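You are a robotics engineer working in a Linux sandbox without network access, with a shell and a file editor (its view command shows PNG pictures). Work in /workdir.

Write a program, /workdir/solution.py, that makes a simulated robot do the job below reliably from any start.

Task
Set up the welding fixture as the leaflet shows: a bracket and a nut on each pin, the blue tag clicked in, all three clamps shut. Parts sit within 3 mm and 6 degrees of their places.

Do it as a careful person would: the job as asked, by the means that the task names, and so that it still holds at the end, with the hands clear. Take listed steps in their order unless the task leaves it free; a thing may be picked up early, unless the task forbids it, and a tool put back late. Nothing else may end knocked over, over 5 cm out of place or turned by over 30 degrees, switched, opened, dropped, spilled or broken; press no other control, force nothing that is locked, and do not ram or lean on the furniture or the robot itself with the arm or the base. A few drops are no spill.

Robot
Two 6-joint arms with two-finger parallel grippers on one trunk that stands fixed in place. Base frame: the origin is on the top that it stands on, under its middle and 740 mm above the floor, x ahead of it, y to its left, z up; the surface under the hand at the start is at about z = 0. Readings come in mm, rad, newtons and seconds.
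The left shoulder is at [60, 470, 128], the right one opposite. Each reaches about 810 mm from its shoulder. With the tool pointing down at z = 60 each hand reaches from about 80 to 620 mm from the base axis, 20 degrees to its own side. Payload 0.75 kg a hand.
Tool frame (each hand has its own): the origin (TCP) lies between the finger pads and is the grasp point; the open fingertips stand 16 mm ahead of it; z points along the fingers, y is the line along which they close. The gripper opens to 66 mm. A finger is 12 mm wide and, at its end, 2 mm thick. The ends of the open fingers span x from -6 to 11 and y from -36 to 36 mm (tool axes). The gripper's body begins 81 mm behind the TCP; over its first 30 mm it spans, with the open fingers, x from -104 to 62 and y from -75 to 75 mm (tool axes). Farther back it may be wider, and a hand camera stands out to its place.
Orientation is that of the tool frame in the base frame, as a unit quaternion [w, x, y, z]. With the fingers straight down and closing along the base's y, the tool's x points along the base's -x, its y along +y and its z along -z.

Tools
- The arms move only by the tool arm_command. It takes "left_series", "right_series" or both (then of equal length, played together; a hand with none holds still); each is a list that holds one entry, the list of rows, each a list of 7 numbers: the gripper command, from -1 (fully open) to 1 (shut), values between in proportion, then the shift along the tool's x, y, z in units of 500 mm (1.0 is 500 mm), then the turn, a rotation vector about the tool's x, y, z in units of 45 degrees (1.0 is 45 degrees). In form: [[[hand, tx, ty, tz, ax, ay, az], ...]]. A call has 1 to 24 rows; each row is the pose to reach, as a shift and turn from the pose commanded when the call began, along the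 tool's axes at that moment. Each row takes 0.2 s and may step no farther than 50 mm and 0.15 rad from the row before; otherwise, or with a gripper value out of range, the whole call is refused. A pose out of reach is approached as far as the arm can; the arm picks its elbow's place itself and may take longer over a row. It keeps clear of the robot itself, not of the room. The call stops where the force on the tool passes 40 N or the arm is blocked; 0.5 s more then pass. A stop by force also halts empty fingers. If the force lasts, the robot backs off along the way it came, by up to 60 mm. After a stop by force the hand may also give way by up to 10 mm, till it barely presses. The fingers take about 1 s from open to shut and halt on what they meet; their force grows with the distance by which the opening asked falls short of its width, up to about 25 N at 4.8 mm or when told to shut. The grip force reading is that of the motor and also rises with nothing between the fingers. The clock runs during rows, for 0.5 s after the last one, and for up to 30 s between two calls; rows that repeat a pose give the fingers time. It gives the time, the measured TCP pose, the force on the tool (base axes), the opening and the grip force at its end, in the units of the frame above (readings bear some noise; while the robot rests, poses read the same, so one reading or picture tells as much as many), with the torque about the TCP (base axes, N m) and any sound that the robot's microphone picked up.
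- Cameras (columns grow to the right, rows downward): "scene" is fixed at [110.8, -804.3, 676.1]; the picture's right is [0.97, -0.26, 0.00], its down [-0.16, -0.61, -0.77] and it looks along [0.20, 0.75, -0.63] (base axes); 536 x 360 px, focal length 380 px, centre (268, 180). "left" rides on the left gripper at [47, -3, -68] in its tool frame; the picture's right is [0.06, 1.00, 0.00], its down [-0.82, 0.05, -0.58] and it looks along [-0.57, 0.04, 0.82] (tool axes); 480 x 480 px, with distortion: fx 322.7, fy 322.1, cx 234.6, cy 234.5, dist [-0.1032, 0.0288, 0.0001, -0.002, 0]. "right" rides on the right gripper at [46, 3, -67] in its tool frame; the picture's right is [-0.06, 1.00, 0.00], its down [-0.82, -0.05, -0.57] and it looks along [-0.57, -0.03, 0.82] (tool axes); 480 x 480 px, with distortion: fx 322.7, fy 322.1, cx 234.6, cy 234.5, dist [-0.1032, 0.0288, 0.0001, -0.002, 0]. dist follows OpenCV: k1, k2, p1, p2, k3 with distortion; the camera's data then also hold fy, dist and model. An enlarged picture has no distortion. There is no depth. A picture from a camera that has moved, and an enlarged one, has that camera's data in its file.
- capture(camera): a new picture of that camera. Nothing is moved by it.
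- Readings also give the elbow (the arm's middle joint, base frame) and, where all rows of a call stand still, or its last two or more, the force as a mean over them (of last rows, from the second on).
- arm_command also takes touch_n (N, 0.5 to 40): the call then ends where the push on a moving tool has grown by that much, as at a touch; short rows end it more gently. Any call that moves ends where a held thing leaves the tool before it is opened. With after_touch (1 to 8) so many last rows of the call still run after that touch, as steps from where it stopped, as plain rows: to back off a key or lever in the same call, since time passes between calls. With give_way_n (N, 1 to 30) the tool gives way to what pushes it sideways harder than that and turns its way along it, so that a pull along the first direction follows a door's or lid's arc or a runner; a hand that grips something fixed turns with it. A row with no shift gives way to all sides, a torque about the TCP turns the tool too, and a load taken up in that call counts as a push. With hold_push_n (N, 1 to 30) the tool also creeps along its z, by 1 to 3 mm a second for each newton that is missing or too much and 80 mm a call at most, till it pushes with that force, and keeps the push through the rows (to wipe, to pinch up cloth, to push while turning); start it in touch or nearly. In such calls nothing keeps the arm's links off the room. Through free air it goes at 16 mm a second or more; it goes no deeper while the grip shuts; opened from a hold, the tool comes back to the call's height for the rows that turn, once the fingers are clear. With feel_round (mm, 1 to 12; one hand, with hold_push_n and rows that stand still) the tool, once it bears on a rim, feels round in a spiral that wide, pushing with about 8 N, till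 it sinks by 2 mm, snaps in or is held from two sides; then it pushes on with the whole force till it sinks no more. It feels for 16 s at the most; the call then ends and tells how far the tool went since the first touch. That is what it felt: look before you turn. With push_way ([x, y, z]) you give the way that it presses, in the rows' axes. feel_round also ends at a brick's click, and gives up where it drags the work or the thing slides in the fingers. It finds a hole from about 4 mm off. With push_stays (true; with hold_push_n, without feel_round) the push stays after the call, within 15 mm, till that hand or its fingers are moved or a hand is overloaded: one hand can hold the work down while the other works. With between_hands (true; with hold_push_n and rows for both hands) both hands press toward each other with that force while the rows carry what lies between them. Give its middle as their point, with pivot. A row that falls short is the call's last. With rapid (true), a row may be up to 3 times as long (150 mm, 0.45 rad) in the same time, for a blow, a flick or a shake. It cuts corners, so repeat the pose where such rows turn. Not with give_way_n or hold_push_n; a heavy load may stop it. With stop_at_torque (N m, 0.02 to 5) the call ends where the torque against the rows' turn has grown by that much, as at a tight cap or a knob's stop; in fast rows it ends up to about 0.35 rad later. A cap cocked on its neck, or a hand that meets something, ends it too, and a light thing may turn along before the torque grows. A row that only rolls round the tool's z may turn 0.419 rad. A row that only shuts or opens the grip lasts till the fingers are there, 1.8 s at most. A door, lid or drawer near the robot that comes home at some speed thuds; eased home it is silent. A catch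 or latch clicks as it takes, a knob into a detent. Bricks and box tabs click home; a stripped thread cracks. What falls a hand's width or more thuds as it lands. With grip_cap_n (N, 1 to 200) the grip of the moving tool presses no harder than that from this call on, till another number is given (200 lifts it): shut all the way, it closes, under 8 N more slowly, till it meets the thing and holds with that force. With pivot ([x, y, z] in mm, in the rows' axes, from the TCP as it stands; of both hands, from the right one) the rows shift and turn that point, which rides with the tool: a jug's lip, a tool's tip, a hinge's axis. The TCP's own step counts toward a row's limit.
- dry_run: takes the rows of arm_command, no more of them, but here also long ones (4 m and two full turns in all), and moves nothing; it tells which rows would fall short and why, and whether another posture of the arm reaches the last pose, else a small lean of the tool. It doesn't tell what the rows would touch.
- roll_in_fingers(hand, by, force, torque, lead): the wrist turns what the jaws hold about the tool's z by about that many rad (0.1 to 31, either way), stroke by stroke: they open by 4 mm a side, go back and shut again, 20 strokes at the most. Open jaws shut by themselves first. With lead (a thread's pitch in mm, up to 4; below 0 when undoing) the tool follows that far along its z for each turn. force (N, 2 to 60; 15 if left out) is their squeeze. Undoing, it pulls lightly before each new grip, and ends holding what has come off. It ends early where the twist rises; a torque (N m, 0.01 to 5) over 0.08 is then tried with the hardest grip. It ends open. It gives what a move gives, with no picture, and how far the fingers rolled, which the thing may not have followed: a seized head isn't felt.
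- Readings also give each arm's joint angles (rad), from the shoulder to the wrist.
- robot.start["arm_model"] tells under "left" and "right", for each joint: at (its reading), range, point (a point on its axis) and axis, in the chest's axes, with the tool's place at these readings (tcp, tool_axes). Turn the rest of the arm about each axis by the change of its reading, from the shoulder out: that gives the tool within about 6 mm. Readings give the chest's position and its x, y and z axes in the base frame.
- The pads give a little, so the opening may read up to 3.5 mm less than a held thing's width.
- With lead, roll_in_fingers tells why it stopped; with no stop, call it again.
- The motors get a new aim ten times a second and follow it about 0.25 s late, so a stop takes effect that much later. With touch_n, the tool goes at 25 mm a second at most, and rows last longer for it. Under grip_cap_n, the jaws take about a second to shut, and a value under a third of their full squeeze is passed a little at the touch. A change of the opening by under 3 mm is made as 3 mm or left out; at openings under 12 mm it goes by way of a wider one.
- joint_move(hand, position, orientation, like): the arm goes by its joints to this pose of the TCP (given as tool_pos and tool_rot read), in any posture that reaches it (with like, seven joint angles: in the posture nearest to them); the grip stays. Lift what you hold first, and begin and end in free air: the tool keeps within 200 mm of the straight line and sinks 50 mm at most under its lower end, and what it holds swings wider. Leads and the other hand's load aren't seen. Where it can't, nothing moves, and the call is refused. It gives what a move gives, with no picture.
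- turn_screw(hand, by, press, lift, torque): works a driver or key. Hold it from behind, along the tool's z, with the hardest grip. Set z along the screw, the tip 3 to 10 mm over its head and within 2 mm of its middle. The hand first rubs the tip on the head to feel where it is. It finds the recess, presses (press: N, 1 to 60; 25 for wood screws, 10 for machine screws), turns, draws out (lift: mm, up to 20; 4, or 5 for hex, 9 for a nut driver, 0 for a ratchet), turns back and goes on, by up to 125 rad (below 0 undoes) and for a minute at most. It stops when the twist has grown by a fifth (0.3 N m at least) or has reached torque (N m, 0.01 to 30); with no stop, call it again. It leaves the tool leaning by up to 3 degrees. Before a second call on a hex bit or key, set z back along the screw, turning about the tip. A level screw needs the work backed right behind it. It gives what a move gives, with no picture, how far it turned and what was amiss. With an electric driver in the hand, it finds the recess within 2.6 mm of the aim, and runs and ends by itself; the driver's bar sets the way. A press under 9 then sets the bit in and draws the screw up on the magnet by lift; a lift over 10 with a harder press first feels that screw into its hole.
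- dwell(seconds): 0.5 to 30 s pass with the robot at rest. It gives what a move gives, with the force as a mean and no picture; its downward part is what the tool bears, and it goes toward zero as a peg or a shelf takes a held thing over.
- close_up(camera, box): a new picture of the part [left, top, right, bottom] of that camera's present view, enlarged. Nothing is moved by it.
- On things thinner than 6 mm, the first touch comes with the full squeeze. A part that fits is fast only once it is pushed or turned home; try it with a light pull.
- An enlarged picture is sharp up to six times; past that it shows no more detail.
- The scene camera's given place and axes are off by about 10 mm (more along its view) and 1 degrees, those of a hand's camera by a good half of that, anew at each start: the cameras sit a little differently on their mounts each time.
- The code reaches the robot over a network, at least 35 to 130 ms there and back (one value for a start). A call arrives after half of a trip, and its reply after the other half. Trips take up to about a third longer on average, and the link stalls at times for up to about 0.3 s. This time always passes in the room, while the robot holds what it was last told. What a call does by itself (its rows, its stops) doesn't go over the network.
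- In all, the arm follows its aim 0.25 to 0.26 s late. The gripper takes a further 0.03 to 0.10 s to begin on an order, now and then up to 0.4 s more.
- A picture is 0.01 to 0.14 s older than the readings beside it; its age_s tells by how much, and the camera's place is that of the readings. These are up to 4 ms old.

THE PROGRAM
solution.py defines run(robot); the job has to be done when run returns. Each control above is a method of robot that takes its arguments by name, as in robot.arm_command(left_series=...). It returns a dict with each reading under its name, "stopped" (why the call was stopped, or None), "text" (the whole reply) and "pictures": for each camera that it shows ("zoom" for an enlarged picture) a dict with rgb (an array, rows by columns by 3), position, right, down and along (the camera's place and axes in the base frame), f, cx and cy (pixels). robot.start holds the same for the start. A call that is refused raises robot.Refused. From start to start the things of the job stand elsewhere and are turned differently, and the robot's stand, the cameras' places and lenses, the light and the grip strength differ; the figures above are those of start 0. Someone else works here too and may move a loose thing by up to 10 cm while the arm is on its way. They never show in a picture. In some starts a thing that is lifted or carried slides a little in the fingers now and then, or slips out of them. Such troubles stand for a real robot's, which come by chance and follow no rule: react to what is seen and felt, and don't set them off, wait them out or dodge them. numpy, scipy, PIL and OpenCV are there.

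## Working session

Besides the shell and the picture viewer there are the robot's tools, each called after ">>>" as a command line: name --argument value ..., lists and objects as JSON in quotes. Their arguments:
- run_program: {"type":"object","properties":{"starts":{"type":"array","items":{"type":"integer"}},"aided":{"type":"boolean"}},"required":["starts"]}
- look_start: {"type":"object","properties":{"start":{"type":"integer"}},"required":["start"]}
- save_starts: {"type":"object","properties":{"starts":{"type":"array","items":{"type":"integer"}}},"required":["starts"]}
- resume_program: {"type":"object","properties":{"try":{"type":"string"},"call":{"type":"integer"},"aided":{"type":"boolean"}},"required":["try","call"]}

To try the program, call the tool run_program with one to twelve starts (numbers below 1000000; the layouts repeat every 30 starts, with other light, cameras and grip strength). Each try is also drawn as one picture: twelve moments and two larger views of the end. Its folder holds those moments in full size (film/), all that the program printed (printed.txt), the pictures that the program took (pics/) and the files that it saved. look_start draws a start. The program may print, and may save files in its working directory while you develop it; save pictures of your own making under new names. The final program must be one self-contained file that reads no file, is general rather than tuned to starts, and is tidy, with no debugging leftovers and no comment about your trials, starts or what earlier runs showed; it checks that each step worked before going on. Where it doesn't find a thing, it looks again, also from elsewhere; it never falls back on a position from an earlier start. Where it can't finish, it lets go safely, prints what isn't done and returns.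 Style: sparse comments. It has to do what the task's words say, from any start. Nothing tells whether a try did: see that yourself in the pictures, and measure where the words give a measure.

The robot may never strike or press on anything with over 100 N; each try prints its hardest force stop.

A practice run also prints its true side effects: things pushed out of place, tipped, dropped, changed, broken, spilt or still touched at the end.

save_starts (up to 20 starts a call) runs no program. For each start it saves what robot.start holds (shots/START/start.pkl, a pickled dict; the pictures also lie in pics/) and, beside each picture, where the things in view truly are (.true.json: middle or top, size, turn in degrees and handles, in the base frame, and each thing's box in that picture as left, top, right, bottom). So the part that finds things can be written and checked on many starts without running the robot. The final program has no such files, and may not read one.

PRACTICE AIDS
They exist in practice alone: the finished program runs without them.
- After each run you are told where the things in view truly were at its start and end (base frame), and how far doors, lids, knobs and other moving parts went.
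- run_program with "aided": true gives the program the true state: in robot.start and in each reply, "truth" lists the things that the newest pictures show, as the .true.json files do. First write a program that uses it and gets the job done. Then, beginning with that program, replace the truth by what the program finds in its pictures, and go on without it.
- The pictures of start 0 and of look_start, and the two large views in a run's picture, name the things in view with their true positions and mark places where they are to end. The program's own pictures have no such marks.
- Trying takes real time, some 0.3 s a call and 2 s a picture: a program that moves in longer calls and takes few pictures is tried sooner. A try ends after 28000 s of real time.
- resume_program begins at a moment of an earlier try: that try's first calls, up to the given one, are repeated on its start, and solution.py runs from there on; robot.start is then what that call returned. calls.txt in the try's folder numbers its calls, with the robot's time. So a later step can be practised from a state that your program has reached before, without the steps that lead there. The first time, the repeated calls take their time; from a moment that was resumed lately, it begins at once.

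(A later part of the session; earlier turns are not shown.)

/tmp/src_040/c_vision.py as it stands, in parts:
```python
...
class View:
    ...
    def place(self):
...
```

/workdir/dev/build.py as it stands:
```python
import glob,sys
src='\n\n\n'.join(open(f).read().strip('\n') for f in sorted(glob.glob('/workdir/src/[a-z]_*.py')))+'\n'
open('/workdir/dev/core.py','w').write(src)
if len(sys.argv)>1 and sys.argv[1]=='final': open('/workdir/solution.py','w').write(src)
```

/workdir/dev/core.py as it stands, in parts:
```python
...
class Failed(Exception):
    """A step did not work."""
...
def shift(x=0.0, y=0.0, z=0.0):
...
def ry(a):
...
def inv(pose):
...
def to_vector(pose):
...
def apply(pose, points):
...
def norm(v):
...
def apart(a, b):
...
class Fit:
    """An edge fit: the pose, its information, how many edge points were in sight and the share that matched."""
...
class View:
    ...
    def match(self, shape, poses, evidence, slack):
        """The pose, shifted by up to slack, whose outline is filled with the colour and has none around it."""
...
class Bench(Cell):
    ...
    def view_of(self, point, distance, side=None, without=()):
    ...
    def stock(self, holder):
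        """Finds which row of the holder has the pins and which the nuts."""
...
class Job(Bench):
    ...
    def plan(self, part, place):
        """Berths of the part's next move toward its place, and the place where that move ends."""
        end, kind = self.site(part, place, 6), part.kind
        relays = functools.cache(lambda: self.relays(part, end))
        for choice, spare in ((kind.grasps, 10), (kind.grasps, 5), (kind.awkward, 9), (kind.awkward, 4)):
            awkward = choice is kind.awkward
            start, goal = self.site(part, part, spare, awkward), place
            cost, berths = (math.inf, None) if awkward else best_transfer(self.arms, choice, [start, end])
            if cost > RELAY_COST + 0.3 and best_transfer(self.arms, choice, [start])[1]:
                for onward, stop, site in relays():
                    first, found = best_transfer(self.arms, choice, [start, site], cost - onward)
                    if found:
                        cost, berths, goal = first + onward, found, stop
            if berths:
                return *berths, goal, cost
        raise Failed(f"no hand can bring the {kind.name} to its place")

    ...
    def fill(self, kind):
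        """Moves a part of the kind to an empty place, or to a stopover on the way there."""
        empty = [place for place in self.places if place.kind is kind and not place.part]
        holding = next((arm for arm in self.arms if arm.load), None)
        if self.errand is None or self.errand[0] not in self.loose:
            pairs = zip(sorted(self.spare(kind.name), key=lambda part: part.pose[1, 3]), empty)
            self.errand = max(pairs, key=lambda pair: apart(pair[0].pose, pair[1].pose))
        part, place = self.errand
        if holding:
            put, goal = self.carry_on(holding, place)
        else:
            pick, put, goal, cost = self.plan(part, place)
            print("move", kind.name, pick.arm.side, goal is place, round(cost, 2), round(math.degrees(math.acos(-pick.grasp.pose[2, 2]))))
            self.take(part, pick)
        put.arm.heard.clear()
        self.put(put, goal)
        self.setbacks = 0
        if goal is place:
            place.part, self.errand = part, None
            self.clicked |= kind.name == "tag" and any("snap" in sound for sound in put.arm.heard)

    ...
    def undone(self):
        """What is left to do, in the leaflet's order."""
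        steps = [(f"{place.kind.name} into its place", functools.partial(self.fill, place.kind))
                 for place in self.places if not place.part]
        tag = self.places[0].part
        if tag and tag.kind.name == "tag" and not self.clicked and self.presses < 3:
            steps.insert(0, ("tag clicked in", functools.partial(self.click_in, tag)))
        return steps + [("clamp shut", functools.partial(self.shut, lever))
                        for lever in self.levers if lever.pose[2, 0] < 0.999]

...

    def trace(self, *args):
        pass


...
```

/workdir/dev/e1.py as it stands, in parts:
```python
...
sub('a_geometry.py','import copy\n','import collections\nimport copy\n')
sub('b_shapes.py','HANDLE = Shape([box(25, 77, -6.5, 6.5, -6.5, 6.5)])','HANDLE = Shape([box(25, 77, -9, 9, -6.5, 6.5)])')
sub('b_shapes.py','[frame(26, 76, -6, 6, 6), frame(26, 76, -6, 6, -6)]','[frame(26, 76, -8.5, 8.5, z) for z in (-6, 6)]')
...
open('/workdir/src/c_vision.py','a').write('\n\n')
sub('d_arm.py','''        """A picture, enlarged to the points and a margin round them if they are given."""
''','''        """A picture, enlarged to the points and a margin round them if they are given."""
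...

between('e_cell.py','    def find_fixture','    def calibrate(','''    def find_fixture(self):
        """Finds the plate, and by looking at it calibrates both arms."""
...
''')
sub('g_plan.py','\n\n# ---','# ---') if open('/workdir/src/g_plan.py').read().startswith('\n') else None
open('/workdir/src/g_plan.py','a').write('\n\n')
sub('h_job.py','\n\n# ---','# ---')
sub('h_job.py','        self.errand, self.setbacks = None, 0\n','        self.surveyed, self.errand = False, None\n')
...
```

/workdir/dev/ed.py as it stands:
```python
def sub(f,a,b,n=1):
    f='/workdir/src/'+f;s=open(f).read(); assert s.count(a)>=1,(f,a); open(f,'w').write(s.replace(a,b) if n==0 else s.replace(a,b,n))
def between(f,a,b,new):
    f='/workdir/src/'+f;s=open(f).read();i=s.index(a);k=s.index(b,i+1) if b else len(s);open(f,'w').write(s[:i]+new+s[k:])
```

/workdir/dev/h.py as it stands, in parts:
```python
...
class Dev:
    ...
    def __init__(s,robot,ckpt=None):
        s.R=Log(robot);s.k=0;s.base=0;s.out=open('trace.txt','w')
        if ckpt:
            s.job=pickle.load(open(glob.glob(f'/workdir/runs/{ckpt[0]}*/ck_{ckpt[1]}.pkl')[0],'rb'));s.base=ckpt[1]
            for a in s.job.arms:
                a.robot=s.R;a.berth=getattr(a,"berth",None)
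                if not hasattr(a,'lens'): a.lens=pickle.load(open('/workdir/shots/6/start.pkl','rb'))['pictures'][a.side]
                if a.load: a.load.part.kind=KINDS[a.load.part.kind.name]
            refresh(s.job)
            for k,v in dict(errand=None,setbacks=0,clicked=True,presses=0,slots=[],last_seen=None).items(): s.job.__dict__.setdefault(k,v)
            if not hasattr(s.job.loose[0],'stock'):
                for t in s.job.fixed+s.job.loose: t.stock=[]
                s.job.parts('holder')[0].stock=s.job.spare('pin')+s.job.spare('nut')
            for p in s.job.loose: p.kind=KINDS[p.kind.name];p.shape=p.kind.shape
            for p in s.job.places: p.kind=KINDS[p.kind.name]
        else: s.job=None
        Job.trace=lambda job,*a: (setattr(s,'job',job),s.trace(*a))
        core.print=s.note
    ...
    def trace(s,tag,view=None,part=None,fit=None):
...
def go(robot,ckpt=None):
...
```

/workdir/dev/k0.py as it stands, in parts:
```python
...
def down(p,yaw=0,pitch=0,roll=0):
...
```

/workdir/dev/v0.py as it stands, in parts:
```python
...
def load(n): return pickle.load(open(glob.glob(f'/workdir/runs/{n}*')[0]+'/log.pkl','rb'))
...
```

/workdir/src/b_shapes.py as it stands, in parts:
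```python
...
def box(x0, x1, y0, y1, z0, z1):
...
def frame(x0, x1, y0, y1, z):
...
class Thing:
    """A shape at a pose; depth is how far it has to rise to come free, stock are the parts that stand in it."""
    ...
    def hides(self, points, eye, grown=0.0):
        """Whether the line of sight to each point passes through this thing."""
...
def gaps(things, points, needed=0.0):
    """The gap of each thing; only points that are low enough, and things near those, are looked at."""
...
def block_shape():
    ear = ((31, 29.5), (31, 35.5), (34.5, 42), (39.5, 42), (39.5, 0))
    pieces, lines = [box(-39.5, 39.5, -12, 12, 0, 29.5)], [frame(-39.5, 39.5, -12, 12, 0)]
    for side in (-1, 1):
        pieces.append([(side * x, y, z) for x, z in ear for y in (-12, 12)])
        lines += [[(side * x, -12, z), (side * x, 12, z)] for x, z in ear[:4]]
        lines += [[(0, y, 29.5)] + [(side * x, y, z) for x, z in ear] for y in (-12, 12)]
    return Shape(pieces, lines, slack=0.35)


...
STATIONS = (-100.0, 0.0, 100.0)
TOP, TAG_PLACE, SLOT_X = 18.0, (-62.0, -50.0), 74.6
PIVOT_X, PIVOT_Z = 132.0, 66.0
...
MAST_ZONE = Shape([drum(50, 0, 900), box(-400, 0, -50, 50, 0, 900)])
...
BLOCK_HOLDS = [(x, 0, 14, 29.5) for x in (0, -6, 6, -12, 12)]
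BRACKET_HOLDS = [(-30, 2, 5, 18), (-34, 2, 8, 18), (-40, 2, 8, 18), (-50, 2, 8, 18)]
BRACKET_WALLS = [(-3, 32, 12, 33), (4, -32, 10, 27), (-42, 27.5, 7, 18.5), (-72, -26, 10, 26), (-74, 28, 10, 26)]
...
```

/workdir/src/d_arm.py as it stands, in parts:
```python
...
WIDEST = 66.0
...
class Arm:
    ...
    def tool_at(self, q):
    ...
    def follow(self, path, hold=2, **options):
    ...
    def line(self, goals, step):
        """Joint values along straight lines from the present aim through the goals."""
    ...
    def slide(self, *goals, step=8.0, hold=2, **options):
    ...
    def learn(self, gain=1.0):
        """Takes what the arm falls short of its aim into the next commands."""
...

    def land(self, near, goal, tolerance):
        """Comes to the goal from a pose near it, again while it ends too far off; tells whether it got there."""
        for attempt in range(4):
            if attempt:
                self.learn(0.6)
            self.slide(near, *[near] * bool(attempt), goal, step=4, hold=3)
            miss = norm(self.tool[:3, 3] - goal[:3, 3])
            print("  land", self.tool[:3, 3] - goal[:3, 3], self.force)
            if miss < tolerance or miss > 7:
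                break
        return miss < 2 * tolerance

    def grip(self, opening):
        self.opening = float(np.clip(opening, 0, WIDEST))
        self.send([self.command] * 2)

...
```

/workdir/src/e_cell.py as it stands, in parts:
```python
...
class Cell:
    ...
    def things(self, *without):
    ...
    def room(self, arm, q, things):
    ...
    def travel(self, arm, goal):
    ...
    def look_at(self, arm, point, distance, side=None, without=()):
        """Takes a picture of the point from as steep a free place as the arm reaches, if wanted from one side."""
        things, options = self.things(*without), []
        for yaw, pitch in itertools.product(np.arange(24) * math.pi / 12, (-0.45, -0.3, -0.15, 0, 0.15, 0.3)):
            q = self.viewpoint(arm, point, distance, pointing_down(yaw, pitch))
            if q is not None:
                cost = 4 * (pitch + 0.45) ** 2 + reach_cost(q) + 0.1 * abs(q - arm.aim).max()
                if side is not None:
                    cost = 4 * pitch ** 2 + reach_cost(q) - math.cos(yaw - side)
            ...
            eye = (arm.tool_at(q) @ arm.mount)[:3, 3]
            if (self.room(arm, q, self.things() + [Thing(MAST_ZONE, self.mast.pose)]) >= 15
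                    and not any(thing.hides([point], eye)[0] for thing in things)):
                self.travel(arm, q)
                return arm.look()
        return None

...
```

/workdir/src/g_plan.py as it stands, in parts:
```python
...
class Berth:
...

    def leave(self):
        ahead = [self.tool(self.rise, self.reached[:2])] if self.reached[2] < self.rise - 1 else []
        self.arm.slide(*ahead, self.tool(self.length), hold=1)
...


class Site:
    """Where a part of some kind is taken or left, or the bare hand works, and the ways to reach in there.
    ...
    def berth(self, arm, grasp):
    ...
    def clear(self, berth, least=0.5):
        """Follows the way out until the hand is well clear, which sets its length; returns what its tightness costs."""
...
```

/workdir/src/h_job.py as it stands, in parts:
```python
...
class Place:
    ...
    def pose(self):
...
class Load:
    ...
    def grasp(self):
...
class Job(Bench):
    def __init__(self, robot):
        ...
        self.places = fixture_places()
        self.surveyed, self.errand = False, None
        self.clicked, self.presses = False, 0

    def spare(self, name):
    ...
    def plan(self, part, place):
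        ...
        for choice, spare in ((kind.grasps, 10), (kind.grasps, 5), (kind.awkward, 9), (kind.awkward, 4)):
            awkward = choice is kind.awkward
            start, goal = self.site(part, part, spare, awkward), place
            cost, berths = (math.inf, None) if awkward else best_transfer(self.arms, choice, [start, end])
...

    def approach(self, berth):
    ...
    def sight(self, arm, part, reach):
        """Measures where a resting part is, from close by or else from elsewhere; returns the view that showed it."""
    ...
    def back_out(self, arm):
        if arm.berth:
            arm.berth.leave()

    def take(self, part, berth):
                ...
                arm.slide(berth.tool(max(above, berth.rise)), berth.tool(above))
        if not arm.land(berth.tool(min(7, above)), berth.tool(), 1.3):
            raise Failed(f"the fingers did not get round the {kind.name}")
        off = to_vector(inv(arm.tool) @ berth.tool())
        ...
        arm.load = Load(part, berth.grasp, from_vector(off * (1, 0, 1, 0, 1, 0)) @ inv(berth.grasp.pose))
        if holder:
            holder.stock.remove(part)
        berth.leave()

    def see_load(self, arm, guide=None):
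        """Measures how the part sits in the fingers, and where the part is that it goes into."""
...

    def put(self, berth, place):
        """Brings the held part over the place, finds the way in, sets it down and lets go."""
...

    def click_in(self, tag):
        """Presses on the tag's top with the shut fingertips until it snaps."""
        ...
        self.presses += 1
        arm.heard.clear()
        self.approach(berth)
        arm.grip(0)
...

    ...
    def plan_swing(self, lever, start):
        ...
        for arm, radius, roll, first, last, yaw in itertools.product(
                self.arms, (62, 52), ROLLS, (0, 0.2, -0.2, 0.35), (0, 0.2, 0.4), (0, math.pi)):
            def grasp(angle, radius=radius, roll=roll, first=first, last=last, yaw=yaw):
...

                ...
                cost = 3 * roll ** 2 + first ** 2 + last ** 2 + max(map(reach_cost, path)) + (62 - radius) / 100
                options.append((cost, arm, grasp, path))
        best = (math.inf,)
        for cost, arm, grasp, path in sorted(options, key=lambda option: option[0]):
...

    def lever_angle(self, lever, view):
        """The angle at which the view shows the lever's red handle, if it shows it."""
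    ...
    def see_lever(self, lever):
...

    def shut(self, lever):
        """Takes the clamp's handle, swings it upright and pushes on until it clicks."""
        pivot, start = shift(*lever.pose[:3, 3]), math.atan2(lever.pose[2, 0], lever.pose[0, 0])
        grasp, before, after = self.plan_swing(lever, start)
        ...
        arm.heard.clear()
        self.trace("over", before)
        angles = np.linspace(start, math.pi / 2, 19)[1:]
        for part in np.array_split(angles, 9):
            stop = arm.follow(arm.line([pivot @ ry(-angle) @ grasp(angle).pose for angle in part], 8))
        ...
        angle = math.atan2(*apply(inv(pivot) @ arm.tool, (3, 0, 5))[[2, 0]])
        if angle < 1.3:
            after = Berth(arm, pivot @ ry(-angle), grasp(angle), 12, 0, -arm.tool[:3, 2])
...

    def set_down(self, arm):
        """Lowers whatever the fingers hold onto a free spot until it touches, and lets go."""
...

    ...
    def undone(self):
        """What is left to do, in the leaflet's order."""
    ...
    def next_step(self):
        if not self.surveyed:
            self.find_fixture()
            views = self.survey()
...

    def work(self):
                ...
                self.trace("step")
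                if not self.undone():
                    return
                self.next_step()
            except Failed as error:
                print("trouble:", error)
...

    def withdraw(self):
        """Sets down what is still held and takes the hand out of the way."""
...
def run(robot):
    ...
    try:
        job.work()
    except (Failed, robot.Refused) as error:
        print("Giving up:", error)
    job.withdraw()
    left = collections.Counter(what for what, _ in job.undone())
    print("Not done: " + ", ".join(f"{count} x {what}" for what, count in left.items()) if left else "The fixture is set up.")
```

```bash
cd /workdir/dev; cp -r ../src ../src_041; cat > e42.py <<'EOF'
from ed import *
# shapes
sub('b_shapes.py','''    ear = ((31, 29.5), (31, 35.5), (34.5, 42), (39.5, 42), (39.5, 0))
    pieces, lines = [box(-39.5, 39.5, -12, 12, 0, 29.5)], [frame(-39.5, 39.5, -12, 12, 0)]
    for side in (-1, 1):
        pieces.append([(side * x, y, z) for x, z in ear for y in (-12, 12)])
        lines += [[(side * x, -12, z), (side * x, 12, z)] for x, z in ear[:4]]
        lines += [[(0, y, 29.5)] + [(side * x, y, z) for x, z in ear] for y in (-12, 12)]
''','''    long, wide, high = 39.25, 11.9, 29.3
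    ear = ((30.8, high), (30.8, 35.3), (34.3, 41.8), (long, 41.8), (long, 0))
    pieces, lines = [box(-long, long, -wide, wide, 0, high)], [frame(-long, long, -wide, wide, 0)]
    for side in (-1, 1):
        pieces.append([(side * x, y, z) for x, z in ear for y in (-wide, wide)])
        lines += [[(side * x, -wide, z), (side * x, wide, z)] for x, z in ear[:4]]
        lines += [[(0, y, high)] + [(side * x, y, z) for x, z in ear] for y in (-wide, wide)]
''')
sub('b_shapes.py','(-62.0, -50.0), 74.6','(-62.0, -50.0), 74.9')
sub('b_shapes.py','[(-30, 2, 5, 18), (-34, 2, 8, 18), (-40, 2, 8, 18), (-50, 2, 8, 18)]','[(-34, 2, 7, 18), (-40, 2, 8, 18), (-50, 2, 8, 18)]')
# land
between('d_arm.py','    def land(','    def grip(','''    def land(self, near, goal, tolerance):
        """Comes to the goal from a pose near it, again while it ends too far off; tells whether it got there."""
        for attempt in range(5):
            if attempt:
                self.learn(0.5)
            self.slide(near, *[near] * bool(attempt), goal, step=4, hold=3)
            miss = norm(self.tool[:3, 3] - goal[:3, 3])
            print("  land", self.tool[:3, 3] - goal[:3, 3], self.force)
            if miss < tolerance * min(1 + attempt / 2.5, 2.2):
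                return True
            if miss > 7:
                break
        return False

''')
# look_at
sub('e_cell.py','''        things, options = self.things(*without), []
''','''        things, options = self.things(*without), []
        avoided = self.things() + [Thing(MAST_ZONE, self.mast.pose)]
''')
sub('e_cell.py','''            if (self.room(arm, q, self.things() + [Thing(MAST_ZONE, self.mast.pose)]) >= 15
                    and not any(thing.hides([point], eye)[0] for thing in things)):
                self.travel(arm, q)
''','''            if (self.room(arm, q, avoided) >= 15 and arm.gaps(q, WIDEST, avoided).min() >= 15
                    and not any(thing.hides([point], eye)[0] for thing in things)):
                self.travel(arm, q)
                if not arm.load and arm.opening < WIDEST:
                    arm.grip(WIDEST)
''')
# job
sub('h_job.py','''        self.surveyed, self.errand = False, None
''','''        self.surveyed, self.errand, self.shunned = False, None, set()
''')
sub('h_job.py','''            awkward = choice is kind.awkward
''','''            awkward, choice = choice is kind.awkward, [grasp for grasp in choice if grasp not in self.shunned]
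''')
sub('h_job.py','''        if arm.berth:
            arm.berth.leave()
''','''        berth, arm.berth = arm.berth, None
        if berth:
            berth.leave()
''')
sub('h_job.py','''        if not arm.land(berth.tool(min(7, above)), berth.tool(), 1.3):
''','''        self.shunned.add(berth.grasp)
        if not arm.land(berth.tool(min(7, above)), berth.tool(), 1.5):
''')
sub('h_job.py','''        if holder:
            holder.stock.remove(part)
''','''        self.shunned.clear()
        if holder:
            holder.stock.remove(part)
''')
between('h_job.py','    def put(','    def click_in(','''    def reseat(self, berth, site):
        """Makes up for the way the part now sits in the fingers."""
        trial = copy.copy(berth)
        trial.grasp = berth.arm.load.grasp
        if site.clear(trial, -2) == math.inf:
            raise Failed(f"the {site.kind.name} has slid too far in the fingers")
        berth.grasp, berth.length = trial.grasp, trial.length

    def put(self, berth, place):
        """Brings the held part over the place, finds the way in, sets it down and lets go."""
        arm, part, depth = berth.arm, berth.arm.load.part, place.depth
        guide = Thing(place.rim, place.pose) if place.rim else place.on and place.on.part
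        site = Site(self.things(part), berth.pose, depth, 6, part.kind)
        self.approach(berth)
        self.see_load(arm, guide)
        planned = berth.tool(berth.length)
        self.reseat(berth, site)
        if norm(to_vector(inv(planned) @ berth.tool(berth.length))[3:]) > 0.12:
            self.approach(berth)
        arm.learn(0.7)
        for turn in range(5):
            berth.centre_on(guide)
            arm.slide(berth.tool(depth + 7))
            if depth:
                seat = arm.load.seat
                self.see_load(arm, guide)
                # A part that hung on the rim has tipped toward the side where there is room.
                tipped = (part.pose - arm.tool @ seat)[:2, 2]
                if turn and place.rim and norm(tipped) > 0.025:
                    place.nominal = guide.pose = shift(*tipped / norm(tipped)) @ guide.pose
                self.reseat(berth, site)
            berth.centre_on(guide)
            print("  over", berth.reached)
            if norm(arm.tool[:3, 3] - arm.tool_at(arm.aim)[:3, 3]) < 5:
                arm.learn(0.5)
            self.trace("over", berth)
            if self.enter(berth, depth, 0.6 + 0.3 * turn) if depth else self.lower(berth, (0, 0)):
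                break
        else:
            raise Failed(f"the {part.kind.name} does not go in")
        part.pose, part.depth, arm.load = berth.pose, depth, None
        arm.grip(berth.opening)
        berth.leave()
        arm.grip(berth.opening + 14)
        proud = self.sight(arm, part, 3 if depth else 8).proud(Thing(part.shape, berth.pose), self.things(part))
        print("  proud", proud)
        if depth and (apart(part.pose, berth.pose) > 2.8 or proud > 6):
            raise Failed(f"the {part.kind.name} is not in its place")
        if guide:
            part.pose[:2, 3] = guide.pose[:2, 3]

    def lower(self, berth, aside):
        """Sets down a part that has found its way in; tells whether it got all the way down."""
        for push, within in ((3, 1.5), (7, 2.3)):
            berth.arm.slide(berth.tool(-push, aside), step=3.5)
            print("  down", berth.reached, berth.arm.force)
            if berth.reached[2] < within:
                return True
        return False

    def enter(self, berth, depth, spread):
        """Taps round the opening, each time where it most likely is; tells whether the part went in and down."""
        arm, holes = berth.arm, self.chance.normal(size=(300, 2)) * spread
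        odds, aim, trim = np.ones(len(holes)), np.zeros(2), np.zeros(2)

        def sinks(by):
            arm.slide(berth.tool(depth - by, aim + trim), step=3.5)
            if berth.reached[2] > depth + 1.5 or depth - by / 2 < berth.reached[2] < depth - 1.5:
                arm.slide(berth.tool(depth - by - 4, aim + trim), step=3.5)
            print("  press", by, aim + trim, berth.reached - (0, 0, depth), arm.force)
            trim[:] += 0.5 * (aim - berth.reached[:2])
            return berth.reached[2] < depth - by * 0.6

        for attempt in range(4):
            if attempt:
                arm.slide(berth.tool(depth + 7, aim + trim), hold=1)
            if sinks(5) and (depth < 15 or sinks(12)):
                return self.lower(berth, aim + trim)
            odds *= np.where(norm(holes - berth.reached[:2]) < 0.6, 0.2, 1)
            aim = holes[((norm(holes[:, None] - holes) < 0.9) @ odds).argmax()]
        return False

''')
sub('g_plan.py','''    def leave(self):
''','''    def centre_on(self, guide):
        if guide:
            self.pose = shift(*(guide.pose - self.pose)[:2, 3]) @ self.pose

    def leave(self):
''')
sub('h_job.py','(0, 0.2, -0.2, 0.35), (0, 0.2, 0.4), (0, math.pi)):','(0, 0.2, -0.2, 0.35), (0, 0.1, 0.2, 0.3, 0.4), (0, math.pi)):')
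sub('h_job.py','''                options.append((cost, arm, grasp, path))
''','''                # A nearly straight elbow that has to bend reads its own friction as a great force.
                elbow = np.array(path)[:, 2]
                cost += 8 * np.maximum(0, np.diff(elbow) + 0.004) @ np.maximum(0, 1.25 - elbow[1:])
                options.append((cost, arm, grasp, path))
''')
between('h_job.py','        arm.heard.clear()\n        self.trace("over", before)','        if angle < 1.3:','''        self.trace("over", before)
        angle = self.swing(arm, pivot, grasp)
''')
sub('h_job.py','''    def shut(self, lever):
        """Takes the clamp's handle, swings it upright and pushes on until it clicks."""
''','''    def swing(self, arm, pivot, grasp):
        """Swings the gripped handle upright and pushes on until it clicks; returns the angle that it reached."""
        def reached():
            return math.atan2(*apply(inv(pivot) @ arm.tool, (3, 0, 5))[[2, 0]])

        def tool(angle):
            upright = min(angle, math.pi / 2)
            return shift(60 * (upright - angle)) @ pivot @ ry(-upright) @ grasp(upright).pose

        aim, stops = reached(), 0
        arm.heard.clear()
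        while aim < 2 and stops < 6 and not (arm.heard and aim > 1.2):
            step = 0.17 if aim < 1.15 else 0.06
            stop = arm.follow(arm.line([tool(aim + step / 2), tool(aim + step)], 8))
            aim += step
            print("  swing", round(np.degrees(aim)), round(np.degrees(reached()), 1), arm.force, arm.width, arm.heard, stop and stop[:50])
            if stop:
                aim, stops = reached(), stops + 1
        return reached()

    def shut(self, lever):
        """Takes the clamp's handle and swings it shut."""
''')
sub('h_job.py','''    def set_down(self, arm):''','''    def review(self):
        """A last look over the fixture, and a closer one at any clamp that seems to have come open."""
        self.reviewed = True
        view = self.view_of(np.array([45, 0, 50]), 330)
        for lever in self.levers if view else ():
            angle = self.lever_angle(lever, view)
            self.trace("lever", view, lever, Fit(lever.pose))
            if angle is not None and angle < 1.2:
                self.see_lever(lever)

    def set_down(self, arm):''')
sub('h_job.py','''        self.clicked, self.presses = False, 0
''','''        self.clicked, self.presses, self.reviewed = False, 0, False
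''')
sub('h_job.py','''        if not self.surveyed:
''','''        if not self.undone():
            self.review()
        elif not self.surveyed:
''')
sub('h_job.py','''                if not self.undone():
                    return
''','''                if self.reviewed and not self.undone():
                    return
''')
sub('h_job.py','''        job.work()
    except (Failed, robot.Refused) as error:
        print("Giving up:", error)
    job.withdraw()
''','''        job.work()
    except (Failed, robot.Refused) as error:
        print("Giving up:", error)
        job.withdraw()
''')
EOF
python3 e42.py && sed -i 's/dict(errand=None,/dict(shunned=set(),reviewed=False,errand=None,/' h.py && python3 build.py && python3 -c "import core"; sed -n '/def shut/,/def review/p' ../src/h_job.py; cat ../solution.py
```

```text
    def shut(self, lever):
        """Takes the clamp's handle and swings it shut."""
        pivot, start = shift(*lever.pose[:3, 3]), math.atan2(lever.pose[2, 0], lever.pose[0, 0])
        grasp, before, after = self.plan_swing(lever, start)
        arm = before.arm
        print("shut", arm.side, before.grasp.pose[:3, 2], before.cost, after.cost)
        arm.opening = before.opening
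        self.approach(before)
        arm.learn(0.7)
        arm.slide(before.tool(max(20, before.rise)))
        arm.learn(0.7)
        if not arm.land(before.tool(7), before.tool(), 2):
            raise Failed("the fingers did not get round a clamp's handle")
        arm.grip(0)
        print("  grip", arm.width)
        if not 13 < arm.width < 25:
            raise Failed("a clamp's handle is not in the fingers")
        self.trace("over", before)
        angle = self.swing(arm, pivot, grasp)
        if angle < 1.3:
            after = Berth(arm, pivot @ ry(-angle), grasp(angle), 12, 0, -arm.tool[:3, 2])
            after.length = 30
        arm.berth, lever.pose = after, after.pose @ ry(0.1)
        arm.follow(arm.line([after.tool()], 4))
        arm.grip(after.opening)
        after.leave()
        self.see_lever(lever)

    def review(self):
import sys,os; os.environ['OMP_NUM_THREADS']='1'; os.environ['OPENBLAS_NUM_THREADS']='1'; sys.path.insert(0,'/workdir/dev')
from h import *
def run(robot): cv2.setNumThreads(1); skipping(); go(robot)
```

```bash
cd /workdir/dev; cat > e43.py <<'EOF'
from ed import *
import re,glob
sub('h_job.py','aim, stops = reached(), stops + 1','aim, stops = reached(), stops + (3 if aim > 1.2 else 1)')
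sub('h_job.py','return *berths, goal, cost','return *berths, goal')
sub('h_job.py','pick, put, goal, cost = self.plan(part, place)','pick, put, goal = self.plan(part, place)')
sub('h_job.py','goal is place, round(cost, 2), round','goal is place, round(pick.cost + put.cost, 2), round')
sub('h_job.py','if tag and tag.kind.name == "tag" and not self.clicked','if tag and not self.clicked')
sub('h_job.py','''    def trace(self, *args):
        pass
''','''    def trace(self, *args): pass  #D
''')
for f in glob.glob('/workdir/src/*.py'):
    out=[]
    for l in open(f).read().split('\n'):
        if not l.endswith('#D') and re.match(r'\s*(self\.trace\(|print\("(  |move|stock|shut))',l): l+='  #D'
        out.append(l)
    open(f,'w').write('\n'.join(out))
EOF
python3 e43.py; cat > build.py <<'EOF'
import glob,sys,re
src='\n\n\n'.join(open(f).read().strip('\n') for f in sorted(glob.glob('/workdir/src/[a-z]_*.py')))+'\n'
open('/workdir/dev/core.py','w').write(src)
clean=''.join(l for l in src.splitlines(True) if not l.rstrip().endswith('#D'))
clean=re.sub(r'\n{4,}','\n\n\n',clean)
open('/workdir/dev/final.py','w').write(clean)
compile(clean,'final','exec')
if 'final' in sys.argv: open('/workdir/solution.py','w').write(clean)
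if 'dev' in sys.argv: open('/workdir/solution.py','w').write('''import sys,os; os.environ['OMP_NUM_THREADS']='1'; os.environ['OPENBLAS_NUM_THREADS']='1'; sys.path.insert(0,'/workdir/dev')
from h import *
def run(robot): cv2.setNumThreads(1); go(robot)
''')
EOF
python3 build.py dev; grep -n "print\|trace" final.py
```

```text
1853:                print("trouble:", error)
1865:                print("trouble:", error)
1874:        print("Giving up:", error)
1877:    print("Not done: " + ", ".join(f"{count} x {what}" for what, count in left.items()) if left else "The fixture is set up.")
```

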